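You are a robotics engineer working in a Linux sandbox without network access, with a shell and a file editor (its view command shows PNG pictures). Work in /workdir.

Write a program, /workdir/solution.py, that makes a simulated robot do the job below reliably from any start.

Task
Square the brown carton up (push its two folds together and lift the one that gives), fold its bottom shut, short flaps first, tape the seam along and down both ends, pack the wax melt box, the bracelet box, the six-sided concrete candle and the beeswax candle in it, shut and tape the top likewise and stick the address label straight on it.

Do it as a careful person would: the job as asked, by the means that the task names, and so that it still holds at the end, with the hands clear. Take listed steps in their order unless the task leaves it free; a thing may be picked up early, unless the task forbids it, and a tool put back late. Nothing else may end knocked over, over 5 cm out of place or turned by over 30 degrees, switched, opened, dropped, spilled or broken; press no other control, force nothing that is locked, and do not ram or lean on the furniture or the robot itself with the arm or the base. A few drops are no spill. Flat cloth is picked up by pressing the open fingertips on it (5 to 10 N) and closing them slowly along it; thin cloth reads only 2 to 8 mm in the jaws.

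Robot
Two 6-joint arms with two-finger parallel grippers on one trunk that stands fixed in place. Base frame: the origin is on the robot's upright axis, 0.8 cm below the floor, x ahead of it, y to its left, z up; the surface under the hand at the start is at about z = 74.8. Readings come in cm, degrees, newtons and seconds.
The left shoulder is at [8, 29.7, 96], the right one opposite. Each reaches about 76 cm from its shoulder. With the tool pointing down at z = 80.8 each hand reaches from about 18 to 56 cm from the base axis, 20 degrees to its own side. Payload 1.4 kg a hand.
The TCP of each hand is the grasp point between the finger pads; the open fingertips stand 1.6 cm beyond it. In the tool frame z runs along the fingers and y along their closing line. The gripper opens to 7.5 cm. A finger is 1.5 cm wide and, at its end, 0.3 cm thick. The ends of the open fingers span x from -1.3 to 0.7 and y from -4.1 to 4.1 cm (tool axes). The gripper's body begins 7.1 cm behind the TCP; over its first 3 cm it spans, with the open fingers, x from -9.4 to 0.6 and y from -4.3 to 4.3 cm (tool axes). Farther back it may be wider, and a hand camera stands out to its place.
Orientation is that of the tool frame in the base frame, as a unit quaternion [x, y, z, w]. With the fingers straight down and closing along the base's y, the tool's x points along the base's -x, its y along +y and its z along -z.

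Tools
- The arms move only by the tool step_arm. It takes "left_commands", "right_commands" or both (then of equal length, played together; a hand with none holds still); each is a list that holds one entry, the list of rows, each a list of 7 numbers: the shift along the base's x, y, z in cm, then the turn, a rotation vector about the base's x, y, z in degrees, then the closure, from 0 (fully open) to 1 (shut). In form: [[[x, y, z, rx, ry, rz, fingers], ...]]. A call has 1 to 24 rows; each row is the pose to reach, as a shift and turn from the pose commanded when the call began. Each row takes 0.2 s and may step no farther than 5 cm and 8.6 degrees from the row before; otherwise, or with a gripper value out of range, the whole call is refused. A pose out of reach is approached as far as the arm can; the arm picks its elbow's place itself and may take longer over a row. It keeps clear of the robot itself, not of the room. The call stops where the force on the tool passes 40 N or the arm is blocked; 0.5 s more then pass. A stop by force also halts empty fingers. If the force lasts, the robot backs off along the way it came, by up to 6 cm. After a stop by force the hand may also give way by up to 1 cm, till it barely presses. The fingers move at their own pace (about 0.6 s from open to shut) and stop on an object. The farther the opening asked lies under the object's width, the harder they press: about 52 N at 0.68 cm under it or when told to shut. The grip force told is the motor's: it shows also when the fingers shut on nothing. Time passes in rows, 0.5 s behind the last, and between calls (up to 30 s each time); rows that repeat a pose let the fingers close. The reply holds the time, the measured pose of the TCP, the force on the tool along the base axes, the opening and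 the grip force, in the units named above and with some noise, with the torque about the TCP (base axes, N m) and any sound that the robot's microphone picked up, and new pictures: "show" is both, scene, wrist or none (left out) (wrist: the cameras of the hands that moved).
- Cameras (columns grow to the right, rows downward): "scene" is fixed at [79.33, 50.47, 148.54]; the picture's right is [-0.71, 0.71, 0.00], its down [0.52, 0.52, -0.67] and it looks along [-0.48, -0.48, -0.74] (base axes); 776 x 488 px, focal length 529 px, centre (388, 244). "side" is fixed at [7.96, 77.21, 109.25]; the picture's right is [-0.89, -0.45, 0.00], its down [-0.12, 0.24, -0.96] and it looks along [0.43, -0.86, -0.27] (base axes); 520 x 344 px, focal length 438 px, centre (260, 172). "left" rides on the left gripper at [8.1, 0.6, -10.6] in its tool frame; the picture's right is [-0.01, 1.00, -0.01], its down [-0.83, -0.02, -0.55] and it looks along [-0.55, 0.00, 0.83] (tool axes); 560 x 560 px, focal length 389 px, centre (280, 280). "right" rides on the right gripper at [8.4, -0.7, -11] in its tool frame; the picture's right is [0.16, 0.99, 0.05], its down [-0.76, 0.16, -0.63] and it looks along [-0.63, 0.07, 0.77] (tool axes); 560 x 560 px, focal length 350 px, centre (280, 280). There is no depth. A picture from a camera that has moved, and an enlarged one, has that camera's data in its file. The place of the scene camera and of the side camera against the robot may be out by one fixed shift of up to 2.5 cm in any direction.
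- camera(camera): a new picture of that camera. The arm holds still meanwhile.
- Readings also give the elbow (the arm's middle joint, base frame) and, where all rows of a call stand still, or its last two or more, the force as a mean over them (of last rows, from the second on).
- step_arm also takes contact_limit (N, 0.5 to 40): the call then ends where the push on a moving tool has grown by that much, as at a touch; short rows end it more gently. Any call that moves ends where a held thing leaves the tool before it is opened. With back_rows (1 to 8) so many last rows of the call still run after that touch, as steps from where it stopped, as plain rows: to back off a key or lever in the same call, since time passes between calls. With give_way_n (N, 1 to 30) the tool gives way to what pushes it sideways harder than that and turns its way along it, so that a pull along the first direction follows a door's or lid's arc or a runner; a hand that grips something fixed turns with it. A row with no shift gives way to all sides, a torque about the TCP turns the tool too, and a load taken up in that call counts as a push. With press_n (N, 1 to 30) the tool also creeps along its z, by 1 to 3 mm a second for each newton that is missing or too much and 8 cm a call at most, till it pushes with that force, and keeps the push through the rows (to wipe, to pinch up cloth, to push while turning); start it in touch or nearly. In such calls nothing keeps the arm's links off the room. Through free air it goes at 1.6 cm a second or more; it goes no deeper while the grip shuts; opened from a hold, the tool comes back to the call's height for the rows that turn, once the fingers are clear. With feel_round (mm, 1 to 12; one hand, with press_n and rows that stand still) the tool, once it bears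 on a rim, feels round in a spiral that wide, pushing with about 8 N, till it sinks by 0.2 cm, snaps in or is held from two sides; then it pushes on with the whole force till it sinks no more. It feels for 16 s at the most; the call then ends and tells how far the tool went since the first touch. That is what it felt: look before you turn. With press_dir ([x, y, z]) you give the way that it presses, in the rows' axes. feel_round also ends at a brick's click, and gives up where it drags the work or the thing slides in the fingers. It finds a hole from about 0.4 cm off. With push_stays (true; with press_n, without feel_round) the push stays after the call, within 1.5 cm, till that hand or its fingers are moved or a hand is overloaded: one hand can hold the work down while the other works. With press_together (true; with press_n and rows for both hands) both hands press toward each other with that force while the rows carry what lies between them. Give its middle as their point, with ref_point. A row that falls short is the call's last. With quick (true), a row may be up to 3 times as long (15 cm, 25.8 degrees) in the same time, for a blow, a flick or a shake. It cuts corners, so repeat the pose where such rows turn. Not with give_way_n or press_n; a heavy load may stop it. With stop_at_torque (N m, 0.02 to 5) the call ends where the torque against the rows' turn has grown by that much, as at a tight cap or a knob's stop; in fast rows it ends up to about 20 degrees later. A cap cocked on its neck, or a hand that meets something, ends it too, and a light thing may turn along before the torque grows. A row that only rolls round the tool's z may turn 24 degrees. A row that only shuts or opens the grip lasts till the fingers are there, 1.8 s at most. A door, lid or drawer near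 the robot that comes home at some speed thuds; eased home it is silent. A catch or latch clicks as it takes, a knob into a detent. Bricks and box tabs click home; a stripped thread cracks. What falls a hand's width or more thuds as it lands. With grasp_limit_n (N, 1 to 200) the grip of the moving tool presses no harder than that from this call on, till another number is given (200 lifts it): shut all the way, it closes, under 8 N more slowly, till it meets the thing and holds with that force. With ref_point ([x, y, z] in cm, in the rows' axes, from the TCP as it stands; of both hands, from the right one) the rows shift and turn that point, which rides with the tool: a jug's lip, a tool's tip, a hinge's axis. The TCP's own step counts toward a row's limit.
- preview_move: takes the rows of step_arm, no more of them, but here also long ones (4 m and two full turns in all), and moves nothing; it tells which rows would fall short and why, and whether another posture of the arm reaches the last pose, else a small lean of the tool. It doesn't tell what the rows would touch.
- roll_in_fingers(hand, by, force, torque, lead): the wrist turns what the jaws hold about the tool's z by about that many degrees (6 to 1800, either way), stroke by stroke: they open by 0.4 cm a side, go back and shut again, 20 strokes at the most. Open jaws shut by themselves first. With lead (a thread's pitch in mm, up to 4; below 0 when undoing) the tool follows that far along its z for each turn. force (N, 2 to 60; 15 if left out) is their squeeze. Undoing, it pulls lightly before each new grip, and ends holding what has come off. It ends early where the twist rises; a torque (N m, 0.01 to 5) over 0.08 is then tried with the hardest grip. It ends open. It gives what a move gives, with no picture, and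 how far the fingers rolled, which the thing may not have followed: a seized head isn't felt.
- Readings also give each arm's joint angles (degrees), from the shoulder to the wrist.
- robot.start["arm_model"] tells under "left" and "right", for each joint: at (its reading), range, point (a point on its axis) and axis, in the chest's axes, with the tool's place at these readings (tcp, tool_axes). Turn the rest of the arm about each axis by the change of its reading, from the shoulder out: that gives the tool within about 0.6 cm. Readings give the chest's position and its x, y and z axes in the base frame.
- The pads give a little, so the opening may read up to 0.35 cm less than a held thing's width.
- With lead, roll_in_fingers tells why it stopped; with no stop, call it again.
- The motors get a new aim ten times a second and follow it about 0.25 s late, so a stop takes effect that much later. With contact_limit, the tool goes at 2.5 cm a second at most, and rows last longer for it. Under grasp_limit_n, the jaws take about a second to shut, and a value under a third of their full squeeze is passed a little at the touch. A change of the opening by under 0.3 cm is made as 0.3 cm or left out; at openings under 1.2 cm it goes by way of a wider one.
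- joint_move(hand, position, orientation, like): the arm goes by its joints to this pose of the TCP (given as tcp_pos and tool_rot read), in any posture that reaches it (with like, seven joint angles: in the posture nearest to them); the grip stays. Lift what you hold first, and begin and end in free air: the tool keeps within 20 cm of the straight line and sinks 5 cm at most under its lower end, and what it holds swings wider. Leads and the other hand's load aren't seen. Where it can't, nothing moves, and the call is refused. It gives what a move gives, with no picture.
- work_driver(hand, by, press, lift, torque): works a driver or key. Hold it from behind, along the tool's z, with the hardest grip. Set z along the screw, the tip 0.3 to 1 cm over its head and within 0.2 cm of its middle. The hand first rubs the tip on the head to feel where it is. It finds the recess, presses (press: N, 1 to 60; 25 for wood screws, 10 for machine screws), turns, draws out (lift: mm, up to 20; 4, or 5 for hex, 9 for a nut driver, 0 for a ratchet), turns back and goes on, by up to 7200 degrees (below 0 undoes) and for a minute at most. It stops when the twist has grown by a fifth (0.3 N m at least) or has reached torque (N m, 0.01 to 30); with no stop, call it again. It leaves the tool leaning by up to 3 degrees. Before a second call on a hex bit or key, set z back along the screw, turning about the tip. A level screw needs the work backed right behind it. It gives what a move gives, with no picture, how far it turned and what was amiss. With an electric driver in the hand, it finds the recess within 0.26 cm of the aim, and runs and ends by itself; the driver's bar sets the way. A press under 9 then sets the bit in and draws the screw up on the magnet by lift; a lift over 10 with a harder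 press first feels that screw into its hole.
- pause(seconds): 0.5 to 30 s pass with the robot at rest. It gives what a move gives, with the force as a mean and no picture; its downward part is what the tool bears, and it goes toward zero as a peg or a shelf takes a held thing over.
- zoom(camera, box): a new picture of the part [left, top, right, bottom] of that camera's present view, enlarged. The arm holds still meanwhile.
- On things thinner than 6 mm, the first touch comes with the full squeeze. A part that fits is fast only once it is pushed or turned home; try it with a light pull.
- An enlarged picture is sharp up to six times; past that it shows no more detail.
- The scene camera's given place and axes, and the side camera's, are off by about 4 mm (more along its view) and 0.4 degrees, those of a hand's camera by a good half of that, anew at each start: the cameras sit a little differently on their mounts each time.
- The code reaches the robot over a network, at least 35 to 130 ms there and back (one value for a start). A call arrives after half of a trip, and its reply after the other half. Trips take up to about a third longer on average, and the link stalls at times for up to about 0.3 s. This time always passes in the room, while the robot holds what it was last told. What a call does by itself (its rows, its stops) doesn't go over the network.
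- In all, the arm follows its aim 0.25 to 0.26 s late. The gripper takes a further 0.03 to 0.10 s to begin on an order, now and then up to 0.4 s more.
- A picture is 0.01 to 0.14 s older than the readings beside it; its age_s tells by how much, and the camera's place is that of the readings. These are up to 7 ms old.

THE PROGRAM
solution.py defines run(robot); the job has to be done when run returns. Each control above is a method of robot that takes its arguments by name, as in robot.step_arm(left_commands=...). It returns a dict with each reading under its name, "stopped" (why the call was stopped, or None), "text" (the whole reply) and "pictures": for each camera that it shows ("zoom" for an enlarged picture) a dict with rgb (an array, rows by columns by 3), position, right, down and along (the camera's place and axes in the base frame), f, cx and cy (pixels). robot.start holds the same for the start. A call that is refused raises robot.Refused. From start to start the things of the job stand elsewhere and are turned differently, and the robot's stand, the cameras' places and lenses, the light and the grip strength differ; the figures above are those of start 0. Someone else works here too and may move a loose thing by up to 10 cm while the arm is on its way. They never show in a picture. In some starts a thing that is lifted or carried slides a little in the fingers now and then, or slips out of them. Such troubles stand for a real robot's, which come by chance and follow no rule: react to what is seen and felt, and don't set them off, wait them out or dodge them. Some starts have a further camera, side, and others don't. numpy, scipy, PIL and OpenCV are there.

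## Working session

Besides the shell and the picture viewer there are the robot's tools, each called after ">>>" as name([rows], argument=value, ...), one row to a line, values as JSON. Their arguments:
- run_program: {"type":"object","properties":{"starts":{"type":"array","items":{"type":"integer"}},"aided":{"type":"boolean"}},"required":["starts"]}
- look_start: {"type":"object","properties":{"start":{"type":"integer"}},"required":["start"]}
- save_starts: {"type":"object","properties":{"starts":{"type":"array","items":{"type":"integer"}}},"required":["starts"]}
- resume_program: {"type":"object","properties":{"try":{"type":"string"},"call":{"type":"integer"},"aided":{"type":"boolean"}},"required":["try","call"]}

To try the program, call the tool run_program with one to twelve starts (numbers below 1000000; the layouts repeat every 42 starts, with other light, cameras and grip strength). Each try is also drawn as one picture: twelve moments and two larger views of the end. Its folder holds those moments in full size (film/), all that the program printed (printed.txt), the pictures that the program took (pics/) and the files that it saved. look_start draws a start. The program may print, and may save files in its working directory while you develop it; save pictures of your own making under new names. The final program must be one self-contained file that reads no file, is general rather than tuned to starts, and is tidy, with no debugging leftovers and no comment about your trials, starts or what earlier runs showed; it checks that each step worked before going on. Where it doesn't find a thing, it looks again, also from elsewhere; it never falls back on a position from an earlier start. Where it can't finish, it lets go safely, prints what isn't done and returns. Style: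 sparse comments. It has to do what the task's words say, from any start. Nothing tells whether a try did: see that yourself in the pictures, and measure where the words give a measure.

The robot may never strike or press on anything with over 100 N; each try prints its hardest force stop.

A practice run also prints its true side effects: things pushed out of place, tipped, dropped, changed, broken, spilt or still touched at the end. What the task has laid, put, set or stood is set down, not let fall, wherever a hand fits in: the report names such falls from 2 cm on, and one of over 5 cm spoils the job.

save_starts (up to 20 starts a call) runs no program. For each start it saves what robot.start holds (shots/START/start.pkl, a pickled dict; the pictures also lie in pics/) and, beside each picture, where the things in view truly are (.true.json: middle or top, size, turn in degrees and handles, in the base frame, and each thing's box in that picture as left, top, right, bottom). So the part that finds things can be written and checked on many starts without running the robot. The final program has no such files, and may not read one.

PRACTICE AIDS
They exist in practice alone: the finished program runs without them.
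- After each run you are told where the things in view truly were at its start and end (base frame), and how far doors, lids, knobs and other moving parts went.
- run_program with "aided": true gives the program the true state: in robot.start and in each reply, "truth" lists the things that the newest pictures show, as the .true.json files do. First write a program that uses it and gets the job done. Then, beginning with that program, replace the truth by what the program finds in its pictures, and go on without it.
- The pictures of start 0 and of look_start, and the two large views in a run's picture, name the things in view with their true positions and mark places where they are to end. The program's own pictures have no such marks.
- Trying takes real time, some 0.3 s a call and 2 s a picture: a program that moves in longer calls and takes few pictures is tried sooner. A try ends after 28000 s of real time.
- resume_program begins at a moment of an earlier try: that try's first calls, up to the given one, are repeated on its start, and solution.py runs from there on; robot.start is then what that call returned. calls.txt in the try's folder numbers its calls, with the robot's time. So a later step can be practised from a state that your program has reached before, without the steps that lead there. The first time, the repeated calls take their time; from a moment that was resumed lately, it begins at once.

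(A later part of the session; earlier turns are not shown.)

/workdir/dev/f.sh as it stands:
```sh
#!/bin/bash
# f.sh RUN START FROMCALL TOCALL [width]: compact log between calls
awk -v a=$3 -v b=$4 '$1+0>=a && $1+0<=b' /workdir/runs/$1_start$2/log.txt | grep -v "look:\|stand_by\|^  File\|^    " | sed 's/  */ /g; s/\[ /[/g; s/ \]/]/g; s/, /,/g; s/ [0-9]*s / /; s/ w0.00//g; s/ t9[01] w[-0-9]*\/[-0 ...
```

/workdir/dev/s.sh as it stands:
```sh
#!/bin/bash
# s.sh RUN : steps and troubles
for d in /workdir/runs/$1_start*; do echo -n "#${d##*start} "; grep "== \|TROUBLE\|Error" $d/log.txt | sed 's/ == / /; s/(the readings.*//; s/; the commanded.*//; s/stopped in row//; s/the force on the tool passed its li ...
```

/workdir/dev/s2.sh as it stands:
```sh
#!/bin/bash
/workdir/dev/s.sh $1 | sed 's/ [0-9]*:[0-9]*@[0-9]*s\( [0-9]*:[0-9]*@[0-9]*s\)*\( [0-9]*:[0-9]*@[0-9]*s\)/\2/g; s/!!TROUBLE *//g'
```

>>> run_program(starts=[24,25,26,27,28,29,30,31,86,87,88,89], aided=true)

```text
start 24: the program ran to its end; ended at 1258 s after 628 calls; force stops 0; side effects: none; picture: runs/082_start24/film.png
truly, at the start (base frame, cm): brown carton middle [48.4, 2.7, 74.3], turned -87.0 degrees; wax melt box middle [50.1, 20.7, 75.3], turned 47.0 degrees; brown carton inside top [43.7, 2.5, 81.9], turned -87.0 degrees; bracelet box middle [64.0, 27.3, 75.5], turned 81.0 degrees; six-sided concrete candle middle [43.8, 30.6, 76.4], turned 15.0 degrees; beeswax candle middle [39.2, 18.1, 78.1], turned 165.0 degrees; address label middle [55.6, -49.4, 81.6], turned -98.0 degrees; brown carton back bottom flap middle [39.9, -12.6, 75.2], turned to 0.0 degrees (shut 90.0, open 0.0); brown carton right bottom flap middle [40.4, -15.6, 74.5], turned to -0.0 degrees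 (shut 90.0, open 0.0); brown carton front bottom flap middle [39.3, 2.3, 74.3], turned to 0.0 degrees (shut 90.0, open 0.0); brown carton back wall middle [49.0, -12.2, 75.2], turned to 178.0 degrees (shut 90.0, open 0.0); brown carton right wall middle [49.2, -15.3, 74.5], turned to 2.0 degrees (shut 90.0, open 0.0); brown carton left bottom flap middle [39.5, 5.4, 74.9], turned to 0.0 degrees (shut 90.0, open 0.0); brown carton left wall middle [48.2, 5.7, 74.9], turned to 2.0 degrees (shut 90.0, open 0.0); brown carton back top flap middle [58.2, -11.8, 75.2], turned to 0.0 degrees (shut 90.0, open 0.0); red tape gun middle [50.1, -30.6, 77.0], turned -18.0 degrees
truly, at the end (base frame, cm): brown carton middle [44.1, 5.9, 79.6], turned 36.0 degrees; brown carton inside top [48.6, -0.3, 74.9], turned 36.0 degrees; bracelet box middle [53.8, 3.8, 78.8], turned 36.0 degrees; six-sided concrete candle middle [43.9, -5.5, 77.1], turned 6.0 degrees; address label middle [49.3, -3.6, 85.1], turned -54.0 degrees; red tape gun middle [50.2, -30.5, 77.0], turned -17.0 degrees; label feeder middle [58.2, -49.8, 77.8], turned -98.0 degrees
truly, parts that move: brown carton back bottom flap turns from 90 (shut) to 0 (open) degrees: 0 at the start, -13 to 90.8 on the way, 90 at the end; brown carton right bottom flap turns from 90 (shut) to 0 (open) degrees: -0 at the start, -0 to 152.4 on the way, 89.7 at the end; brown carton front bottom flap turns from 90 (shut) to 0 (open) degrees: 0 at the start, -0.4 to 90.6 on the way, 90 at the end; brown carton back wall turns from 90 (shut) to 0 (open) degrees: 178 at the start, 47 to 178 on the way, 91.1 at the end; brown carton right wall turns from 90 (shut) to 0 (open) degrees: 2 at the start, 2 to 133 on the way, 88.9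 at the end; brown carton left bottom flap turns from 90 (shut) to 0 (open) degrees: 0 at the start, 0 to 154.9 on the way, 89.7 at the end; brown carton left wall turns from 90 (shut) to 0 (open) degrees: 2 at the start, 2 to 133 on the way, 88.9 at the end; brown carton back top flap turns from 90 (shut) to 0 (open) degrees: 0 at the start, -1.6 to 90.3 on the way, 90.3 at the end
cpu 76 s, 347 MB

start 25: the program ran to its end; ended at 1247 s after 601 calls; force stops 0; side effects: none; picture: runs/082_start25/film.png
truly, at the start (base frame, cm): brown carton middle [36.1, 9.4, 74.2], turned -78.0 degrees; wax melt box middle [50.8, 27.9, 75.3], turned 154.0 degrees; brown carton inside top [31.5, 8.4, 81.8], turned -78.0 degrees; bracelet box middle [39.0, 43.9, 75.5], turned 84.0 degrees; six-sided concrete candle middle [35.4, 31.9, 76.0], turned 28.0 degrees; beeswax candle middle [19.1, 29.6, 77.6], turned 157.0 degrees; address label middle [53.8, -37.1, 81.5], turned -83.0 degrees; brown carton back bottom flap middle [30.4, -7.2, 75.1], turned to 0.0 degrees (shut 90.0, open 0.0); brown carton front bottom flap middle [27.2, 7.5, 74.2], turned to 0.0 degrees (shut 90.0, open 0.0); brown carton left bottom flap middle [26.9, 10.5, 74.8], turned to 0.0 degrees (shut 90.0, open 0.0); brown carton right bottom flap middle [31.4, -10.0, 74.4], turned to -0.0 degrees (shut 90.0, open 0.0); brown carton back wall middle [39.3, -5.2, 75.1], turned to 178.0 degrees (shut 90.0, open 0.0); brown carton left wall middle [35.5, 12.3, 74.8], turned to 2.0 degrees (shut 90.0, open 0.0); brown carton right wall middle [39.9, -8.2, 74.4], turned to 2.0 degrees (shut 90.0, open 0.0); brown carton left top flap middle [44.0, 14.2, 74.8], turned to 0.0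 degrees (shut 90.0, open 0.0); brown carton front top flap middle [45.0, 11.3, 74.2], turned to 0.0 degrees (shut 90.0, open 0.0)
truly, at the end (base frame, cm): brown carton middle [41.9, 7.2, 79.5], turned 37.0 degrees; wax melt box middle [52.3, 4.2, 76.0], turned 37.0 degrees; brown carton inside top [46.5, 1.0, 74.8], turned 37.0 degrees; bracelet box middle [52.7, 4.4, 78.8], turned -142.0 degrees; six-sided concrete candle middle [41.8, -4.6, 76.8], turned 6.0 degrees; beeswax candle middle [44.4, 1.9, 78.1], turned 179.0 degrees; address label middle [47.0, -2.2, 85.0], turned -53.0 degrees
truly, parts that move: brown carton back bottom flap turns from 90 (shut) to 0 (open) degrees: 0 at the start, -11.3 to 90.4 on the way, 90 at the end; brown carton front bottom flap turns from 90 (shut) to 0 (open) degrees: 0 at the start, -2.4 to 90.4 on the way, 90 at the end; brown carton left bottom flap turns from 90 (shut) to 0 (open) degrees: 0 at the start, 0 to 150.3 on the way, 89.7 at the end; brown carton right bottom flap turns from 90 (shut) to 0 (open) degrees: -0 at the start, -0 to 152.6 on the way, 89.7 at the end; brown carton back wall turns from 90 (shut) to 0 (open) degrees: 178 at the start, 50.4 to 178 on the way, 92.6 at the end; brown carton left wall turns from 90 (shut) to 0 (open) degrees: 2 at the start, 2 to 129.6 on the way, 87.4 at the end; brown carton right wall turns from 90 (shut) to 0 (open) degrees: 2 at the start, 2 to 129.6 on the way, 87.4 at the end; brown carton left top flap turns from 90 (shut) to 0 (open) degrees: 0 at the start, -109.9 to 98.2 on the way, 89.9 at the end
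cpu 80 s, 347 MB

start 26: the program ran to its end; ended at 829 s after 398 calls; force stops 5, the hardest at 47 N; side effects: none; picture: runs/082_start26/film.png
truly, at the start (base frame, cm): brown carton middle [51.8, 7.4, 74.9], turned -106.0 degrees; wax melt box middle [72.4, 8.9, 76.0], turned -123.0 degrees; brown carton inside top [47.3, 8.8, 82.5], turned -106.0 degrees; bracelet box middle [58.7, 34.1, 76.2], turned -170.0 degrees; six-sided concrete candle middle [48.4, 37.4, 77.0], turned 168.0 degrees; beeswax candle middle [47.4, 46.5, 78.8], turned 3.0 degrees; address label middle [53.5, -44.6, 82.2], turned -105.0 degrees; brown carton back bottom flap middle [38.9, -4.4, 75.8], turned to 0.0 degrees (shut 90.0, open 0.0); brown carton back wall middle [47.7, -7.0, 75.8], turned to 178.0 degrees (shut 90.0, open 0.0); brown carton front bottom flap middle [43.0, 10.0, 74.9], turned to 0.0 degrees (shut 90.0, open 0.0); brown carton left bottom flap middle [44.3, 12.8, 75.5], turned to 0.0 degrees (shut 90.0, open 0.0); brown carton back top flap middle [56.4, -9.5, 75.8], turned to 0.0 degrees (shut 90.0, open 0.0); brown carton left wall middle [52.7, 10.3, 75.5], turned to 2.0 degrees (shut 90.0, open 0.0); brown carton front top flap middle [60.6, 4.9, 74.9], turned to 0.0 degrees (shut 90.0, open 0.0); brown carton left top flap middle [61.1, 7.9, 75.5], turned to 0.0 degrees (shut 90.0, open 0.0)
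truly, at the end (base frame, cm): brown carton middle [36.3, 6.5, 80.2], turned 52.0 degrees; wax melt box middle [71.9, 5.8, 76.0], turned -115.0 degrees; brown carton inside top [42.3, 1.7, 75.5], turned 52.0 degrees; bracelet box middle [58.7, 34.1, 76.2], turned -170.0 degrees; six-sided concrete candle middle [48.4, 37.4, 77.0], turned 168.0 degrees; beeswax candle middle [47.4, 46.5, 78.8], turned 3.0 degrees; address label middle [53.5, -44.6, 82.2], turned -105.0 degrees; brown carton left top flap middle [33.7, -9.4, 86.5], turned to -68.1 degrees (shut 90.0, open 0.0); label feeder middle [56.0, -45.2, 78.4], turned -105.0 degrees; brown carton front top flap middle [36.3, 6.5, 89.3], turned to 0.6 degrees (shut 90.0, open 0.0); brown carton right top flap middle [51.1, 13.1, 86.6], turned to -67.0 degrees (shut 90.0, open 0.0); brown carton left wall middle [35.8, -6.5, 80.2], turned to 88.6 degrees (shut 90.0, open 0.0); brown carton right wall middle [49.0, 10.3, 80.2], turned to 88.6 degrees (shut 90.0, open 0.0)
truly, parts that move: brown carton back bottom flap turns from 90 (shut) to 0 (open) degrees: 0 at the start, -11.8 to 90.7 on the way, 90.3 at the end; brown carton back wall turns from 90 (shut) to 0 (open) degrees: 178 at the start, 47.2 to 178 on the way, 91.4 at the end; brown carton front bottom flap turns from 90 (shut) to 0 (open) degrees: 0 at the start, -1.5 to 90.6 on the way, 90.3 at the end; brown carton left bottom flap turns from 90 (shut) to 0 (open) degrees: 0 at the start, 0 to 148.4 on the way, 90 at the end; brown carton back top flap turns from 90 (shut) to 0 (open) degrees: 0 at the start, -0.8 to 11.7 on the way, 2 at the end; brown carton left wall turns from 90 (shut) to 0 (open) degrees: 2 at the start, 2 to 132.8 on the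 way, 88.6 at the end; brown carton front top flap turns from 90 (shut) to 0 (open) degrees: 0 at the start, -1.3 to 6.8 on the way, 0.6 at the end; brown carton left top flap turns from 90 (shut) to 0 (open) degrees: 0 at the start, -115.8 to 1.8 on the way, -68.1 at the end
FAILED 10 pack Failed('stopped in row 3 (left hand): the force on the tool passed its limit at 42 N (the readings are from after the stop); the commanded pose is now the measured one')
cpu 71 s, 347 MB

start 27: the program ran to its end; ended at 1461 s after 734 calls; force stops 0; side effects: none; picture: runs/082_start27/film.png
truly, at the start (base frame, cm): brown carton middle [38.3, 5.1, 74.2], turned -98.0 degrees; wax melt box middle [57.2, -0.5, 75.3], turned 13.0 degrees; brown carton inside top [33.6, 5.7, 81.8], turned -98.0 degrees; bracelet box middle [50.2, 20.3, 75.5], turned -119.0 degrees; six-sided concrete candle middle [38.6, 39.3, 76.3], turned 176.0 degrees; beeswax candle middle [37.9, 28.3, 78.1], turned -151.0 degrees; address label middle [44.6, -47.2, 81.5], turned -96.0 degrees; brown carton back bottom flap middle [27.2, -8.5, 75.1], turned to 0.0 degrees (shut 90.0, open 0.0); brown carton back wall middle [36.3, -9.8, 75.1], turned to 178.0 degrees (shut 90.0, open 0.0); brown carton left bottom flap middle [30.1, 9.2, 74.8], turned to 0.0 degrees (shut 90.0, open 0.0); brown carton left wall middle [38.7, 8.0, 74.8], turned to 2.0 degrees (shut 90.0, open 0.0); brown carton front bottom flap middle [29.3, 6.3, 74.2], turned to 0.0 degrees (shut 90.0, open 0.0); brown carton back top flap middle [45.3, -11.0, 75.1], turned to 0.0 degrees (shut 90.0, open 0.0); brown carton right top flap middle [44.5, -14.0, 74.4], turned to -0.0 degrees (shut 90.0, open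 0.0); brown carton left top flap middle [47.4, 6.9, 74.8], turned to 0.0 degrees (shut 90.0, open 0.0); red tape gun middle [38.6, -32.0, 76.9], turned 9.0 degrees
truly, at the end (base frame, cm): brown carton middle [46.5, 6.5, 79.5], turned 35.0 degrees; wax melt box middle [56.2, 2.8, 76.0], turned -145.0 degrees; brown carton inside top [50.9, 0.2, 74.8], turned 35.0 degrees; bracelet box middle [56.7, 3.1, 79.0], turned 35.0 degrees; six-sided concrete candle middle [45.9, -5.0, 77.0], turned -176.0 degrees; beeswax candle middle [49.0, 0.8, 78.6], turned 163.0 degrees; address label middle [46.3, -8.3, 84.8], turned -48.0 degrees; label feeder middle [43.3, -48.5, 77.7], turned -95.0 degrees; red tape gun middle [38.7, -32.2, 76.9], turned 7.0 degrees; brown carton left wall middle [42.3, -5.8, 79.5], turned to 88.7 degrees (shut 90.0, open 0.0)
truly, parts that move: brown carton back bottom flap turns from 90 (shut) to 0 (open) degrees: 0 at the start, -13.3 to 90.8 on the way, 90 at the end; brown carton back wall turns from 90 (shut) to 0 (open) degrees: 178 at the start, 45 to 178 on the way, 91.3 at the end; brown carton left bottom flap turns from 90 (shut) to 0 (open) degrees: 0 at the start, 0 to 152.3 on the way, 89.7 at the end; brown carton left wall turns from 90 (shut) to 0 (open) degrees: 2 at the start, 2 to 135 on the way, 88.7 at the end; brown carton front bottom flap turns from 90 (shut) to 0 (open) degrees: 0 at the start, -8 to 90.6 on the way, 90 at the end; brown carton back top flap turns from 90 (shut) to 0 (open) degrees: 0 at the start, -2.9 to 90.3 on the way, 90.2 at the end; brown carton right top flap turns from 90 (shut) to 0 (open) degrees: -0 at the start, -106.2 to 96.7 on the way, 89.9 at the end; brown carton left top flap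 turns from 90 (shut) to 0 (open) degrees: 0 at the start, -107.1 to 98.7 on the way, 89.9 at the end
The label is not quite straight.
cpu 91 s, 347 MB

start 28: the program ran to its end; ended at 1157 s after 557 calls; force stops 0; side effects: none; picture: runs/082_start28/film.png
truly, at the start (base frame, cm): brown carton middle [42.0, 3.9, 73.4], turned -100.0 degrees; wax melt box middle [55.5, 19.2, 74.6], turned 23.0 degrees; brown carton inside top [37.3, 4.7, 81.1], turned -100.0 degrees; bracelet box middle [60.4, 35.7, 74.8], turned 122.0 degrees; six-sided concrete candle middle [44.0, 31.8, 75.3], turned 170.0 degrees; beeswax candle middle [36.9, 41.0, 76.9], turned -49.0 degrees; address label middle [52.4, -47.3, 80.8], turned -91.0 degrees; brown carton back bottom flap middle [30.3, -9.2, 74.3], turned to 0.0 degrees (shut 90.0, open 0.0); brown carton right bottom flap middle [30.1, -12.2, 73.7], turned to -0.0 degrees (shut 90.0, open 0.0); brown carton front bottom flap middle [33.0, 5.5, 73.4], turned to 0.0 degrees (shut 90.0, open 0.0); brown carton back wall middle [39.3, -10.9, 74.3], turned to 178.0 degrees (shut 90.0, open 0.0); brown carton left bottom flap middle [33.9, 8.4, 74.1], turned to 0.0 degrees (shut 90.0, open 0.0); brown carton right wall middle [38.7, -13.9, 73.7], turned to 2.0 degrees (shut 90.0, open 0.0); brown carton left wall middle [42.5, 6.8, 74.1], turned to 2.0 degrees (shut 90.0, open 0.0); brown carton back top flap middle [48.3, -12.5, 74.3], turned to 0.0 degrees (shut 90.0, open 0.0); brown carton right top flap middle [47.3, -15.4, 73.7], turned to -0.0 degrees (shut 90.0, open 0.0)
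truly, at the end (base frame, cm): brown carton middle [44.9, 4.7, 78.7], turned 35.0 degrees; wax melt box middle [53.9, 1.8, 75.3], turned -144.0 degrees; brown carton inside top [49.2, -1.7, 74.0], turned 35.0 degrees; bracelet box middle [54.2, 2.0, 78.1], turned 35.0 degrees; six-sided concrete candle middle [44.1, -7.4, 76.0], turned 127.0 degrees; beeswax candle middle [48.0, -1.5, 77.4], turned -20.0 degrees; address label middle [49.6, -5.5, 84.3], turned -54.0 degrees; red tape gun middle [45.6, -32.4, 76.2], turned 16.0 degrees; label feeder middle [55.0, -47.3, 77.0], turned -91.0 degrees
truly, parts that move: brown carton back bottom flap turns from 90 (shut) to 0 (open) degrees: 0 at the start, -11.9 to 90.8 on the way, 90 at the end; brown carton right bottom flap turns from 90 (shut) to 0 (open) degrees: -0 at the start, -0 to 152.2 on the way, 89.7 at the end; brown carton front bottom flap turns from 90 (shut) to 0 (open) degrees: 0 at the start, 0 to 90.8 on the way, 90 at the end; brown carton back wall turns from 90 (shut) to 0 (open) degrees: 178 at the start, 46.7 to 178 on the way, 90.3 at the end; brown carton left bottom flap turns from 90 (shut) to 0 (open) degrees: 0 at the start, 0 to 152.3 on the way, 89.7 at the end; brown carton right wall turns from 90 (shut) to 0 (open) degrees: 2 at the start, 2 to 133.3 on the way, 89.7 at the end; brown carton left wall turns from 90 (shut) to 0 (open) degrees: 2 at the start, 2 to 133.3 on the way, 89.7 at the end; brown carton back top flap turns from 90 (shut) to 0 (open) degrees: 0 at the start, -1.4 to 90.3 on the way, 90.3 at the end
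cpu 74 s, 346 MB

start 29: the program ran to its end; ended at 1302 s after 651 calls; force stops 0; side effects: none; picture: runs/082_start29/film.png
truly, at the start (base frame, cm): brown carton middle [35.5, 12.7, 73.2], turned -82.0 degrees; wax melt box middle [57.2, 16.8, 74.3], turned -52.0 degrees; brown carton inside top [30.8, 12.0, 80.9], turned -82.0 degrees; bracelet box middle [57.6, 32.4, 74.5], turned -115.0 degrees; six-sided concrete candle middle [30.3, 33.2, 75.3], turned 44.0 degrees; beeswax candle middle [54.6, 48.7, 76.9], turned -80.0 degrees; address label middle [65.0, -33.4, 80.6], turned -117.0 degrees; brown carton back bottom flap middle [28.6, -3.4, 74.1], turned to 0.0 degrees (shut 90.0, open 0.0); brown carton right bottom flap middle [29.5, -6.4, 73.5], turned to -0.0 degrees (shut 90.0, open 0.0); brown carton back wall middle [37.7, -2.1, 74.1], turned to 178.0 degrees (shut 90.0, open 0.0); brown carton right wall middle [38.1, -5.1, 73.5], turned to 2.0 degrees (shut 90.0, open 0.0); brown carton front bottom flap middle [26.5, 11.4, 73.2], turned to 0.0 degrees (shut 90.0, open 0.0); brown carton left bottom flap middle [26.4, 14.4, 73.9], turned to 0.0 degrees (shut 90.0, open 0.0); brown carton left wall middle [35.1, 15.7, 73.9], turned to 2.0 degrees (shut 90.0, open 0.0); brown carton back top flap middle [46.7, -0.8, 74.1], turned to 0.0 degrees (shut 90.0, open 0.0); brown carton front top flap middle [44.5, 14.0, 73.2], turned to 0.0 degrees (shut 90.0, open 0.0)
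truly, at the end (base frame, cm): brown carton middle [44.9, 4.8, 78.5], turned 32.0 degrees; wax melt box middle [54.7, 1.4, 75.0], turned 31.0 degrees; brown carton inside top [48.9, -1.8, 73.8], turned 32.0 degrees; bracelet box middle [54.9, 1.5, 77.6], turned 32.0 degrees; six-sided concrete candle middle [43.7, -6.4, 76.0], turned 1.0 degrees; beeswax candle middle [47.8, -1.1, 77.5], turned -50.0 degrees; address label middle [48.9, -4.5, 84.0], turned -59.0 degrees; brown carton left wall middle [40.0, -7.2, 78.5], turned to 88.2 degrees (shut 90.0, open 0.0); brown carton left top flap middle [43.2, -5.1, 83.5], turned to 90.0 degrees (shut 90.0, open 0.0)
truly, parts that move: brown carton back bottom flap turns from 90 (shut) to 0 (open) degrees: 0 at the start, -11.2 to 90.5 on the way, 90 at the end; brown carton right bottom flap turns from 90 (shut) to 0 (open) degrees: -0 at the start, -0 to 154.6 on the way, 89.7 at the end; brown carton back wall turns from 90 (shut) to 0 (open) degrees: 178 at the start, 49.7 to 178 on the way, 91.8 at the end; brown carton right wall turns from 90 (shut) to 0 (open) degrees: 2 at the start, 2 to 130.3 on the way, 88.2 at the end; brown carton front bottom flap turns from 90 (shut) to 0 (open) degrees: 0 at the start, -1.5 to 90.4 on the way, 90 at the end; brown carton left bottom flap turns from 90 (shut) to 0 (open) degrees: 0 at the start, 0 to 147.5 on the way, 89.7 at the end; brown carton left wall turns from 90 (shut) to 0 (open) degrees: 2 at the start, 2 to 130.3 on the way, 88.2 at the end; brown carton back top flap turns from 90 (shut) to 0 (open) degrees: 0 at the start, -6.8 to 90.3 on the way, 90.3 at the end
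cpu 88 s, 347 MB

start 30: the program ran to its end; ended at 1369 s after 670 calls; force stops 0; side effects: none; picture: runs/082_start30/film.png
truly, at the start (base frame, cm): brown carton middle [34.2, 6.5, 74.8], turned -74.0 degrees; wax melt box middle [33.6, 42.3, 75.9], turned 24.0 degrees; brown carton inside top [29.7, 5.2, 82.5], turned -74.0 degrees; bracelet box middle [42.3, 27.0, 76.1], turned -84.0 degrees; six-sided concrete candle middle [20.8, 41.1, 76.6], turned -131.0 degrees; beeswax candle middle [27.6, 19.0, 78.2], turned -36.0 degrees; address label middle [60.0, -30.5, 82.2], turned -82.0 degrees; brown carton front bottom flap middle [25.5, 4.0, 74.8], turned to 0.0 degrees (shut 90.0, open 0.0); brown carton left bottom flap middle [25.0, 7.0, 75.5], turned to 0.0 degrees (shut 90.0, open 0.0); brown carton back bottom flap middle [29.6, -10.4, 75.7], turned to 0.0 degrees (shut 90.0, open 0.0); brown carton left wall middle [33.4, 9.4, 75.5], turned to 2.0 degrees (shut 90.0, open 0.0); brown carton back wall middle [38.4, -7.9, 75.7], turned to 178.0 degrees (shut 90.0, open 0.0); brown carton right bottom flap middle [30.8, -13.2, 75.1], turned to -0.0 degrees (shut 90.0, open 0.0); brown carton right wall middle [39.2, -10.8, 75.1], turned to 2.0 degrees (shut 90.0, open 0.0); brown carton left top flap middle [41.8, 11.8, 75.5], turned to 0.0 degrees (shut 90.0, open 0.0); brown carton front top flap middle [43.0, 9.0, 74.8], turned to 0.0 degrees (shut 90.0, open 0.0)
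truly, at the end (base frame, cm): brown carton middle [42.6, 6.1, 80.1], turned 37.0 degrees; wax melt box middle [52.1, 3.8, 76.6], turned -142.0 degrees; brown carton inside top [47.2, 0.0, 75.4], turned 37.0 degrees; bracelet box middle [51.5, 4.0, 79.3], turned 38.0 degrees; six-sided concrete candle middle [42.5, -6.0, 77.4], turned -100.0 degrees; beeswax candle middle [45.0, 0.2, 78.7], turned -10.0 degrees; address label middle [47.3, -3.7, 85.6], turned -53.0 degrees; red tape gun middle [39.9, -31.7, 77.5], turned -20.0 degrees
truly, parts that move: brown carton front bottom flap turns from 90 (shut) to 0 (open) degrees: 0 at the start, -0.2 to 90.8 on the way, 90 at the end; brown carton left bottom flap turns from 90 (shut) to 0 (open) degrees: 0 at the start, 0 to 153.2 on the way, 89.7 at the end; brown carton back bottom flap turns from 90 (shut) to 0 (open) degrees: 0 at the start, -11.5 to 91.2 on the way, 90 at the end; brown carton left wall turns from 90 (shut) to 0 (open) degrees: 2 at the start, 2 to 135 on the way, 89 at the end; brown carton back wall turns from 90 (shut) to 0 (open) degrees: 178 at the start, 45 to 178 on the way, 91 at the end; brown carton right bottom flap turns from 90 (shut) to 0 (open) degrees: -0 at the start, -0 to 164.9 on the way, 89.7 at the end; brown carton right wall turns from 90 (shut) to 0 (open) degrees: 2 at the start, 2 to 135 on the way, 89 at the end; brown carton left top flap turns from 90 (shut) to 0 (open) degrees: 0 at the start, -108.4 to 95.9 on the way, 89.9 at the end
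cpu 82 s, 347 MB

start 31: the program ran to its end; ended at 1340 s after 665 calls; force stops 0; side effects: none; picture: runs/082_start31/film.png
truly, at the start (base frame, cm): brown carton middle [46.6, 3.6, 75.1], turned -92.0 degrees; wax melt box middle [54.0, 29.8, 76.3], turned 82.0 degrees; brown carton inside top [41.9, 3.8, 82.8], turned -92.0 degrees; bracelet box middle [34.5, 25.4, 76.5], turned -162.0 degrees; six-sided concrete candle middle [62.5, 29.4, 77.3], turned 60.0 degrees; beeswax candle middle [44.1, 25.6, 79.0], turned 72.0 degrees; address label middle [61.0, -45.4, 82.4], turned -76.0 degrees; brown carton back bottom flap middle [36.9, -11.0, 76.0], turned to 0.0 degrees (shut 90.0, open 0.0); brown carton front bottom flap middle [37.5, 4.0, 75.1], turned to 0.0 degrees (shut 90.0, open 0.0); brown carton left bottom flap middle [38.0, 7.0, 75.8], turned to 0.0 degrees (shut 90.0, open 0.0); brown carton back wall middle [46.0, -11.4, 76.0], turned to 178.0 degrees (shut 90.0, open 0.0); brown carton left wall middle [46.7, 6.6, 75.8], turned to 2.0 degrees (shut 90.0, open 0.0); brown carton back top flap middle [55.1, -11.7, 76.0], turned to 0.0 degrees (shut 90.0, open 0.0); brown carton front top flap middle [55.7, 3.3, 75.1], turned to 0.0 degrees (shut 90.0, open 0.0); brown carton left top flap middle [55.4, 6.3, 75.8], turned to 0.0 degrees (shut 90.0, open 0.0)
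truly, at the end (base frame, cm): brown carton middle [42.8, 4.8, 80.4], turned 36.0 degrees; wax melt box middle [52.8, 1.7, 77.0], turned -143.0 degrees; brown carton inside top [47.3, -1.4, 75.7], turned 36.0 degrees; bracelet box middle [53.1, 1.6, 79.8], turned 35.0 degrees; six-sided concrete candle middle [42.6, -6.2, 78.0], turned 62.0 degrees; beeswax candle middle [45.5, -0.1, 79.6], turned 55.0 degrees; address label middle [48.1, -4.9, 85.9], turned -54.0 degrees; brown carton left wall middle [38.8, -7.6, 80.4], turned to 88.4 degrees (shut 90.0, open 0.0); brown carton left top flap middle [41.8, -5.3, 85.3], turned to 90.0 degrees (shut 90.0, open 0.0); label feeder middle [63.6, -44.8, 78.7], turned -76.0 degrees
truly, parts that move: brown carton back bottom flap turns from 90 (shut) to 0 (open) degrees: 0 at the start, -12.4 to 90.6 on the way, 90 at the end; brown carton front bottom flap turns from 90 (shut) to 0 (open) degrees: 0 at the start, -1.5 to 90.5 on the way, 90 at the end; brown carton left bottom flap turns from 90 (shut) to 0 (open) degrees: 0 at the start, 0 to 148.1 on the way, 89.7 at the end; brown carton back wall turns from 90 (shut) to 0 (open) degrees: 178 at the start, 49 to 178 on the way, 91.6 at the end; brown carton left wall turns from 90 (shut) to 0 (open) degrees: 2 at the start, 2 to 131 on the way, 88.4 at the end; brown carton back top flap turns from 90 (shut) to 0 (open) degrees: 0 at the start, -1.8 to 90.3 on the way, 90.3 at the end; brown carton front top flap turns from 90 (shut) to 0 (open) degrees: 0 at the start, -0.9 to 90.3 on the way, 90.3 at the end; brown carton left top flap turns from 90 (shut) to 0 (open) degrees: 0 at the start, -109 to 101.9 on the way, 90 at the end
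cpu 104 s, 347 MB

start 86: the program ran to its end; ended at 1245 s after 624 calls; force stops 0; side effects: none; picture: runs/082_start86/film.png
truly, at the start (base frame, cm): brown carton middle [47.5, 6.8, 74.3], turned -92.0 degrees; wax melt box middle [50.9, 45.7, 75.5], turned -172.0 degrees; brown carton inside top [42.8, 6.9, 82.0], turned -92.0 degrees; bracelet box middle [61.2, 30.7, 75.7], turned -45.0 degrees; six-sided concrete candle middle [49.0, 27.1, 76.3], turned 179.0 degrees; beeswax candle middle [38.6, 22.5, 78.0], turned 14.0 degrees; address label middle [51.1, -45.8, 81.6], turned -73.0 degrees; brown carton back bottom flap middle [38.0, -7.9, 75.2], turned to 0.0 degrees (shut 90.0, open 0.0); brown carton right bottom flap middle [38.3, -10.9, 74.6], turned to -0.0 degrees (shut 90.0, open 0.0); brown carton front bottom flap middle [38.4, 7.1, 74.3], turned to 0.0 degrees (shut 90.0, open 0.0); brown carton left bottom flap middle [38.9, 10.1, 75.0], turned to 0.0 degrees (shut 90.0, open 0.0); brown carton back wall middle [47.1, -8.2, 75.2], turned to 178.0 degrees (shut 90.0, open 0.0); brown carton right wall middle [47.0, -11.2, 74.6], turned to 2.0 degrees (shut 90.0, open 0.0); brown carton left wall middle [47.6, 9.8, 75.0], turned to 2.0 degrees (shut 90.0, open 0.0); brown carton back top flap middle [56.2, -8.4, 75.2], turned to 0.0 degrees (shut 90.0, open 0.0); brown carton right top flap middle [55.8, -11.4, 74.6], turned to -0.0 degrees (shut 90.0, open 0.0)
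truly, at the end (base frame, cm): brown carton middle [42.8, 4.6, 79.6], turned 34.0 degrees; wax melt box middle [52.0, 1.9, 76.2], turned 34.0 degrees; brown carton inside top [47.1, -1.7, 74.9], turned 34.0 degrees; bracelet box middle [52.3, 1.0, 79.1], turned -145.0 degrees; six-sided concrete candle middle [42.2, -6.8, 77.1], turned -177.0 degrees; beeswax candle middle [45.7, -1.2, 78.6], turned -54.0 degrees; address label middle [48.2, -4.9, 85.1], turned -56.0 degrees; label feeder middle [53.6, -45.0, 77.9], turned -73.0 degrees
truly, parts that move: brown carton back bottom flap turns from 90 (shut) to 0 (open) degrees: 0 at the start, -12.6 to 90.7 on the way, 90 at the end; brown carton right bottom flap turns from 90 (shut) to 0 (open) degrees: -0 at the start, -0 to 151.6 on the way, 89.7 at the end; brown carton front bottom flap turns from 90 (shut) to 0 (open) degrees: 0 at the start, 0 to 90.5 on the way, 90 at the end; brown carton left bottom flap turns from 90 (shut) to 0 (open) degrees: 0 at the start, 0 to 149.6 on the way, 89.7 at the end; brown carton back wall turns from 90 (shut) to 0 (open) degrees: 178 at the start, 47.2 to 178 on the way, 91.3 at the end; brown carton right wall turns from 90 (shut) to 0 (open) degrees: 2 at the start, 2 to 132.8 on the way, 88.7 at the end; brown carton left wall turns from 90 (shut) to 0 (open) degrees: 2 at the start, 2 to 132.8 on the way, 88.7 at the end; brown carton back top flap turns from 90 (shut) to 0 (open) degrees: 0 at the start, -1.5 to 90.3 on the way, 90.3 at the end
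cpu 120 s, 347 MB

start 87: the program ran to its end; ended at 1548 s after 780 calls; force stops 0; side effects: none; picture: runs/082_start87/film.png
truly, at the start (base frame, cm): brown carton middle [47.7, -0.6, 75.1], turned -71.0 degrees; wax melt box middle [69.7, 29.7, 76.1], turned -103.0 degrees; brown carton inside top [43.3, -2.1, 82.8], turned -71.0 degrees; bracelet box middle [57.2, 24.9, 76.3], turned -77.0 degrees; six-sided concrete candle middle [45.3, 20.7, 77.1], turned 20.0 degrees; beeswax candle middle [41.3, 43.5, 78.8], turned 4.0 degrees; address label middle [72.1, -48.9, 82.4], turned -95.0 degrees; brown carton front bottom flap middle [39.1, -3.5, 75.1], turned to 0.0 degrees (shut 90.0, open 0.0); brown carton left bottom flap middle [38.5, -0.5, 75.8], turned to 0.0 degrees (shut 90.0, open 0.0); brown carton back bottom flap middle [43.9, -17.7, 76.0], turned to 0.3 degrees (shut 90.0, open 0.0); brown carton right bottom flap middle [45.2, -20.4, 75.3], turned to -0.0 degrees (shut 90.0, open 0.0); brown carton left wall middle [46.8, 2.3, 75.8], turned to 2.0 degrees (shut 90.0, open 0.0); brown carton back wall middle [52.5, -14.8, 76.0], turned to 178.0 degrees (shut 90.0, open 0.0); brown carton right wall middle [53.5, -17.6, 75.3], turned to 2.0 degrees (shut 90.0, open 0.0); brown carton left top flap middle [55.1, 5.1, 75.8], turned to 0.0 degrees (shut 90.0, open 0.0); brown carton front top flap middle [56.4, 2.4, 75.1], turned to 0.0 degrees (shut 90.0, open 0.0)
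truly, at the end (base frame, cm): brown carton middle [44.1, 5.2, 80.4], turned 34.0 degrees; wax melt box middle [53.8, 2.6, 76.9], turned 36.0 degrees; brown carton inside top [48.4, -1.1, 75.7], turned 34.0 degrees; bracelet box middle [54.1, 2.3, 79.5], turned -144.0 degrees; six-sided concrete candle middle [43.7, -6.6, 77.8], turned 60.0 degrees; beeswax candle middle [47.1, -0.8, 79.4], turned -131.0 degrees; address label middle [49.0, -4.6, 85.9], turned -55.0 degrees
truly, parts that move: brown carton front bottom flap turns from 90 (shut) to 0 (open) degrees: 0 at the start, -0.2 to 90.5 on the way, 90 at the end; brown carton left bottom flap turns from 90 (shut) to 0 (open) degrees: 0 at the start, 0 to 148.6 on the way, 89.7 at the end; brown carton back bottom flap turns from 90 (shut) to 0 (open) degrees: 0.3 at the start, -12.6 to 90.6 on the way, 90 at the end; brown carton right bottom flap turns from 90 (shut) to 0 (open) degrees: -0 at the start, -0 to 156 on the way, 89.7 at the end; brown carton left wall turns from 90 (shut) to 0 (open) degrees: 2 at the start, 2 to 132.3 on the way, 88.3 at the end; brown carton back wall turns from 90 (shut) to 0 (open) degrees: 178 at the start, 47.7 to 178 on the way, 91.7 at the end; brown carton right wall turns from 90 (shut) to 0 (open) degrees: 2 at the start, 2 to 132.3 on the way, 88.3 at the end; brown carton left top flap turns from 90 (shut) to 0 (open) degrees: 0 at the start, -113.4 to 99.6 on the way, 89.9 at the end
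cpu 98 s, 347 MB

start 88: the program ran to its end; ended at 323 s after 253 calls; force stops 0; side effects: none; picture: runs/082_start88/film.png
truly, at the start (base frame, cm): brown carton middle [32.8, -1.2, 73.5], turned -21.0 degrees; wax melt box middle [56.1, 17.3, 74.7], turned -142.0 degrees; brown carton inside top [31.2, -5.6, 81.2], turned -21.0 degrees; bracelet box middle [40.9, 39.7, 74.9], turned 81.0 degrees; six-sided concrete candle middle [35.9, 27.2, 75.6], turned 175.0 degrees; beeswax candle middle [43.7, 21.1, 77.4], turned -52.0 degrees; address label middle [58.9, -39.5, 80.9], turned -96.0 degrees; brown carton left bottom flap middle [26.9, -8.2, 74.2], turned to 0.0 degrees (shut 90.0, open 0.0); brown carton front bottom flap middle [29.6, -9.7, 73.5], turned to 0.0 degrees (shut 90.0, open 0.0); brown carton left wall middle [30.0, -0.1, 74.2], turned to 2.0 degrees (shut 90.0, open 0.0); brown carton left top flap middle [33.2, 8.1, 74.2], turned to 0.0 degrees (shut 90.0, open 0.0); brown carton back bottom flap middle [43.6, -15.0, 74.4], turned to 0.0 degrees (shut 90.0, open 0.0); brown carton front top flap middle [36.1, 7.4, 73.5], turned to 0.0 degrees (shut 90.0, open 0.0); brown carton back wall middle [46.8, -6.5, 74.4], turned to 178.0 degrees (shut 90.0, open 0.0); brown carton right bottom flap middle [46.5, -15.7, 73.8], turned to -0.0 degrees (shut 90.0, open 0.0); red tape gun middle [39.9, -28.6, 76.2], turned -52.0 degrees
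truly, at the end (base frame, cm): brown carton middle [32.8, -1.2, 73.5], turned -21.0 degrees; wax melt box middle [60.0, 14.0, 76.0], turned -137.0 degrees; brown carton inside top [31.2, -5.6, 81.2], turned -21.0 degrees; bracelet box middle [40.9, 39.7, 74.9], turned 81.0 degrees; six-sided concrete candle middle [35.9, 27.2, 75.6], turned 175.0 degrees; beeswax candle middle [30.2, 37.6, 77.4], turned -35.0 degrees; address label middle [58.9, -39.5, 80.9], turned -96.0 degrees; red tape gun middle [39.9, -28.6, 76.2], turned -52.0 degrees; brown carton back bottom flap middle [43.6, -15.0, 74.4], turned to 0.0 degrees (shut 90.0, open 0.0); label feeder middle [61.5, -39.8, 77.1], turned -96.0 degrees; brown carton front bottom flap middle [29.6, -9.7, 73.5], turned to 0.0 degrees (shut 90.0, open 0.0); brown carton right bottom flap middle [46.5, -15.7, 73.8], turned to -0.0 degrees (shut 90.0, open 0.0); brown carton left bottom flap middle [26.9, -8.2, 74.2], turned to 0.0 degrees (shut 90.0, open 0.0)
truly, parts that move: brown carton left bottom flap turns from 90 (shut) to 0 (open) degrees: 0 at the start, 0 to 0 on the way, 0 at the end; brown carton front bottom flap turns from 90 (shut) to 0 (open) degrees: 0 at the start, 0 to 0 on the way, 0 at the end; brown carton left wall turns from 90 (shut) to 0 (open) degrees: 2 at the start, 2 to 2 on the way, 2 at the end; brown carton left top flap turns from 90 (shut) to 0 (open) degrees: 0 at the start, 0 to 0 on the way, 0 at the end; brown carton back bottom flap turns from 90 (shut) to 0 (open) degrees: 0 at the start, 0 to 0 on the way, 0 at the end; brown carton front top flap turns from 90 (shut) to 0 (open) degrees: 0 at the start, 0 to 0 on the way, 0 at the end; brown carton back wall turns from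 90 (shut) to 0 (open) degrees: 178 at the start, 178 to 178 on the way, 178 at the end; brown carton right bottom flap turns from 90 (shut) to 0 (open) degrees: -0 at the start, -0 to -0 on the way, -0 at the end
FAILED 1 make_room Failed('the wax melt box was not found')
cpu 56 s, 363 MB

start 89: the program ran to its end; ended at 1293 s after 628 calls; force stops 0; side effects: none; picture: runs/082_start89/film.png
truly, at the start (base frame, cm): brown carton middle [37.4, 10.6, 74.8], turned -70.0 degrees; wax melt box middle [58.1, 46.6, 76.0], turned 171.0 degrees; brown carton inside top [33.0, 8.9, 82.4], turned -70.0 degrees; bracelet box middle [38.8, 35.9, 76.2], turned 9.0 degrees; six-sided concrete candle middle [35.8, 49.9, 76.9], turned -63.0 degrees; beeswax candle middle [28.9, 29.8, 78.7], turned -63.0 degrees; address label middle [57.2, -42.5, 82.1], turned -85.0 degrees; brown carton back bottom flap middle [34.0, -6.7, 75.7], turned to 0.0 degrees (shut 90.0, open 0.0); brown carton front bottom flap middle [28.8, 7.4, 74.8], turned to 0.0 degrees (shut 90.0, open 0.0); brown carton right bottom flap middle [35.4, -9.4, 75.0], turned to -0.0 degrees (shut 90.0, open 0.0); brown carton left bottom flap middle [28.1, 10.4, 75.4], turned to 0.0 degrees (shut 90.0, open 0.0); brown carton back wall middle [42.6, -3.5, 75.7], turned to 178.0 degrees (shut 90.0, open 0.0); brown carton right wall middle [43.6, -6.3, 75.0], turned to 2.0 degrees (shut 90.0, open 0.0); brown carton left wall middle [36.3, 13.4, 75.4], turned to 2.0 degrees (shut 90.0, open 0.0); brown carton back top flap middle [51.2, -0.3, 75.7], turned to 0.0 degrees (shut 90.0, open 0.0); brown carton left top flap middle [44.5, 16.4, 75.4], turned to 0.0 degrees (shut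 90.0, open 0.0)
truly, at the end (base frame, cm): brown carton middle [45.6, 6.3, 80.1], turned 36.0 degrees; wax melt box middle [55.4, 2.9, 76.7], turned -144.0 degrees; brown carton inside top [50.1, 0.1, 75.4], turned 36.0 degrees; bracelet box middle [55.5, 2.6, 79.6], turned -144.0 degrees; six-sided concrete candle middle [45.2, -5.2, 77.6], turned -114.0 degrees; beeswax candle middle [48.3, 0.4, 79.3], turned -79.0 degrees; address label middle [50.8, -2.9, 85.6], turned -54.0 degrees; red tape gun middle [48.7, -22.0, 77.5], turned -6.0 degrees; label feeder middle [59.7, -42.2, 78.3], turned -85.0 degrees; brown carton left wall middle [41.5, -6.1, 80.1], turned to 89.5 degrees (shut 90.0, open 0.0)
truly, parts that move: brown carton back bottom flap turns from 90 (shut) to 0 (open) degrees: 0 at the start, -13 to 90.9 on the way, 90 at the end; brown carton front bottom flap turns from 90 (shut) to 0 (open) degrees: 0 at the start, 0 to 90.8 on the way, 90 at the end; brown carton right bottom flap turns from 90 (shut) to 0 (open) degrees: -0 at the start, -0 to 153.6 on the way, 89.7 at the end; brown carton left bottom flap turns from 90 (shut) to 0 (open) degrees: 0 at the start, 0 to 153.3 on the way, 89.7 at the end; brown carton back wall turns from 90 (shut) to 0 (open) degrees: 178 at the start, 45 to 178 on the way, 90.5 at the end; brown carton right wall turns from 90 (shut) to 0 (open) degrees: 2 at the start, 2 to 135 on the way, 89.5 at the end; brown carton left wall turns from 90 (shut) to 0 (open) degrees: 2 at the start, 2 to 135 on the way, 89.5 at the end; brown carton back top flap turns from 90 (shut) to 0 (open) degrees: 0 at the start, -10 to 90.3 on the way, 90.3 at the end
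cpu 79 s, 347 MB
```

```bash
cd /workdir && dev/s2.sh 082 | cut -c1-420; echo; dev/f.sh 082 26 325 400 200 | sed -E 's/ C\[.*//' | cut -c1-200 | head -50
```

```text
#24 17:612@1235s 
#25 10:317@662s [388 787s the concrete candle is not where it was set down] [416 835s the beeswax candle is not where it was set down] 17:584@1217s 
#26 10:295@640s [308 671s the wax melt box is out of reach] [320 696s 4 (left hand):  47 N ] [340 733s 4 (left hand):  45 N ] [360 766s 3 (left hand):  45 N ] [375 792s 2 (left hand):  44 N ] [395 822s 3 (left hand):  42 N ] 
#27 15:606@1194s [635 1260s the label is not on the carton] [669 1330s the label is not on the carton] 17:718@1438s 
#28 17:540@1130s 
#29 17:635@1277s 
#30 14:505@1044s [544 1117s the tape did not run off in one piece] 17:654@1347s 
#31 10:327@662s [419 838s the concrete candle is out of reach] 17:649@1315s 
#86 2:71@127s [106 171s the carton was not found] 17:608@1215s 
#87 7:230@468s [269 542s the tape did not run off in one piece] 10:386@782s [445 888s the wax melt box is out of reach] 14:614@1221s [653 1296s the tape did not run off in one piece] 17:764@1524s 
#88 1:50@88s [71 125s the wax melt box is not in the fingers] [107 162s the wax melt box was not found] [147 208s the wax melt box was not found] [182 245s the wax melt box was not found] [217 282s the wax melt box was not found] [252 319s the wax melt box was not found] 
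#89 17:612@1266s 

328 watch 0.66 [46.2 6.5 74.6 63.3 91.3 1.3 -69.6 2.2 -67.5 90.] ERR[-0.3 -0.1 0.1] 0
332 see wax melt box 0.72 [71.42 6.28 74.61 64.45 0. 0. 0.95] ERR[-0.5 0.5 -0.1] -1 k1.00
332 pack wax melt box [5.42 -0.5 0.7 180.] flaw 5.5 pick 125.7 [25. 25. 25. 23.] [-0.46 1.41 1.32 2.25] 5.0 0.0 -10.0 6.0 15.7
333 pick:1201 L[67.5 5.9 75.8] F[-3 5 22] w6.97 m-4
334 see wax melt box 0.63 [72.57 6.9 74.61 65.01 0. 0. 0.95] ERR[0.7 1.1 -0.1] 0 k1.00
337 see wax melt box 0.77 [71.37 6.18 74.61 64.44 0. 0. 0.95] ERR[-0.5 0.4 -0.1] -1 k1.00
337 pack wax melt box [5.42 -0.5 0.7 180.] flaw 5.5 pick 124.9 [25. 25. 25. 23.] [-0.46 1.41 1.32 2.25] 5.0 0.0 -10.0 6.0 15.7
338 pick:1201 L[67.7 7.3 75.5] F[0 7 26] w6.95 m-3
339 see wax melt box 0.64 [71.72 6.36 74.61 64.67 0. 0. 0.95] ERR[-0.2 0.6 -0.1] -0 k1.00
340 pick:1205 !!STOP stopped in row 4 (left hand): the force on the tool passed its limit at 45 N 
340 !!TROUBLE stopped in row 4 (left hand): the force on the tool passed its limit at 45 N 
341 withdraw:2273 L[67.5 10.4 77.2] F[-1 0 -3] w7.03 m2
348 watch 0.67 [45.6 6. 74.6 62. 91.1 1.3 -70.1 2.1 -67.4 90.] ERR[-0.3 0. 0.1] 0
352 see wax melt box 0.77 [71.43 6.03 74.61 64.38 0. 0. 0.95] ERR[-0.5 0.2 -0.1] -1 k1.00
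352 pack wax melt box [5.42 0.5 0.7 0.] flaw 12.9 pick 118.3 [30. 30. 23. 15.] [-1.4 -0.34 1.34 2.02] 15.0 1.7934128982999258 -10.0 0.0 16.2
353 pick:1201 L[67.4 8.1 74.9] F[-1 5 28] w6.95 m-3
354 see wax melt box 0.42 [70.76 6.59 74.61 64.95 0. 0. 0.95] ERR[-1.1 0.8 -0.1] -0 k1.00
357 see wax melt box 0.69 [71.47 5.94 74.61 64.42 0. 0. 0.95] ERR[-0.4 0.1 -0.1] -1 k1.00
357 pack wax melt box [5.42 -0.5 0.7 180.] flaw 0.7 pick 132.5 [31. 31. 31. 31.] [0.83 0.77 0.68 1.59] -5.0 1.7934128982999258 -10.0 11.0 16.4
358 pick:1201 L[66.1 8.1 75.2] F[-3 14 30] w7.00 m-4
359 see wax melt box 0.59 [71.8 6.46 74.61 66.48 0. 0. 0.95] ERR[-0.1 0.7 -0.1] 1 k1.00
360 pick:1205 !!STOP stopped in row 3 (left hand): the force on the tool passed its limit at 45 N 
360 !!TROUBLE stopped in row 3 (left hand): the force on the tool passed its limit at 45 N 
361 withdraw:2273 L[65.4 18.7 79.7] F[-2 0 -3] w7.03 m6
368 watch 0.35 [45.8 6.6 74.6 51.5 99. -0.8 79.4 3. 111.2 90.] ERR[2.8 3.9 0.1] -1
368 watch 0.7 [41.9 2. 74.6 51.9 91.2 2. -63.7 2.7 -68. 90.] ERR[-0.5 0.1 0.1] -0
372 see wax melt box 0.7 [71.31 5.98 74.61 64.78 0. 0. 0.95] ERR[-0.6 0.2 -0.1] -0 k1.00
372 pack wax melt box [5.72 -1. 0.7 180.] flaw 0.2 pick 116.3 [28. 28. 28. 28.] [0.95 1.24 1.1 1.99] -5.0 2.690119347449889 -10.0 11.0 21.7
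373 pick:1201 L[65. 9.5 74.7] F[-3 16 30] w7.03 m-4
374 see wax melt box 0.53 [71.61 6.76 74.61 66.21 0. 0. 0.95] ERR[-0.3 1. -0.1] 1 k1.00
374 see wax melt box 0.6 [71.55 6.53 74.61 65.88 0. 0. 0.95] ERR[-0.3 0.7 -0.1] 1 k1.00
375 pick:1205 !!STOP stopped in row 2 (left hand): the force on the tool passed its limit at 44 N 
375 !!TROUBLE stopped in row 2 (left hand): the force on the tool passed its limit at 44 N 
376 withdraw:2273 L[61.6 16.9 82.7] F[10 0 -2] w7.03 m9
383 watch 0.66 [42. 1.8 74.6 52. 91.2 1.3 -68.5 2.3 -67.8 90.] ERR[-0.4 -0.1 0.1] 0
387 see wax melt box 0.77 [72.11 6.67 74.61 65.3 0. 0. 0.95] ERR[0.2 0.9 -0.1] 0 k1.00
387 pack wax melt box [5.72 -1. 0.7 180.] flaw 0.2 pick 117.0 [29. 29. 29. 29.] [0.95 1.27 1.18 2.08] -5.0 2.690119347449889 -10.0 11.0 21.8
388 pick:1201 L[66.1 9.8 74.6] F[-4 15 31] w7.00 m-3
389 see wax melt box 0.39 [71.3 6.93 74.61 65.41 0. 0. 0.95] ERR[-0.6 1.1 -0.1] 0 k1.00
392 see wax melt box 0.76 [71.48 6.01 74.61 64.54 0. 0. 0.95] ERR[-0.4 0.2 -0.1] -0 k1.00
392 pack wax melt box [5.72 -1. 0.7 180.] flaw 0.2 pick 116.0 [29. 29. 29. 29.] [0.95 1.27 1.18 2.08] -5.0 2.690119347449889 -10.0 11.0 21.8
393 pick:1201 L[66.4 8.5 75.3] F[-3 13 27] w7.00 m-3
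394 see wax melt box 0.52 [71.71 6.63 74.61 66.8 0. 0. 0.95] ERR[-0.2 0.8 -0.1] 2 k1.00
394 see wax melt box 0.6 [71.68 6.39 74.61 65.92 0. 0. 0.95] ERR[-0.2 0.6 -0.1] 1 k1.00
395 pick:1205 !!STOP stopped in row 3 (left hand): the force on the tool passed its limit at 42 N 
395 !!TROUBLE stopped in row 3 (left hand): the force on the tool passed its limit at 42 N 
395 Traceback (most recent call last):
396 withdraw:2273 L[64.8 11.2 82.3] F[14 -2 -1] w7.03 m8
```

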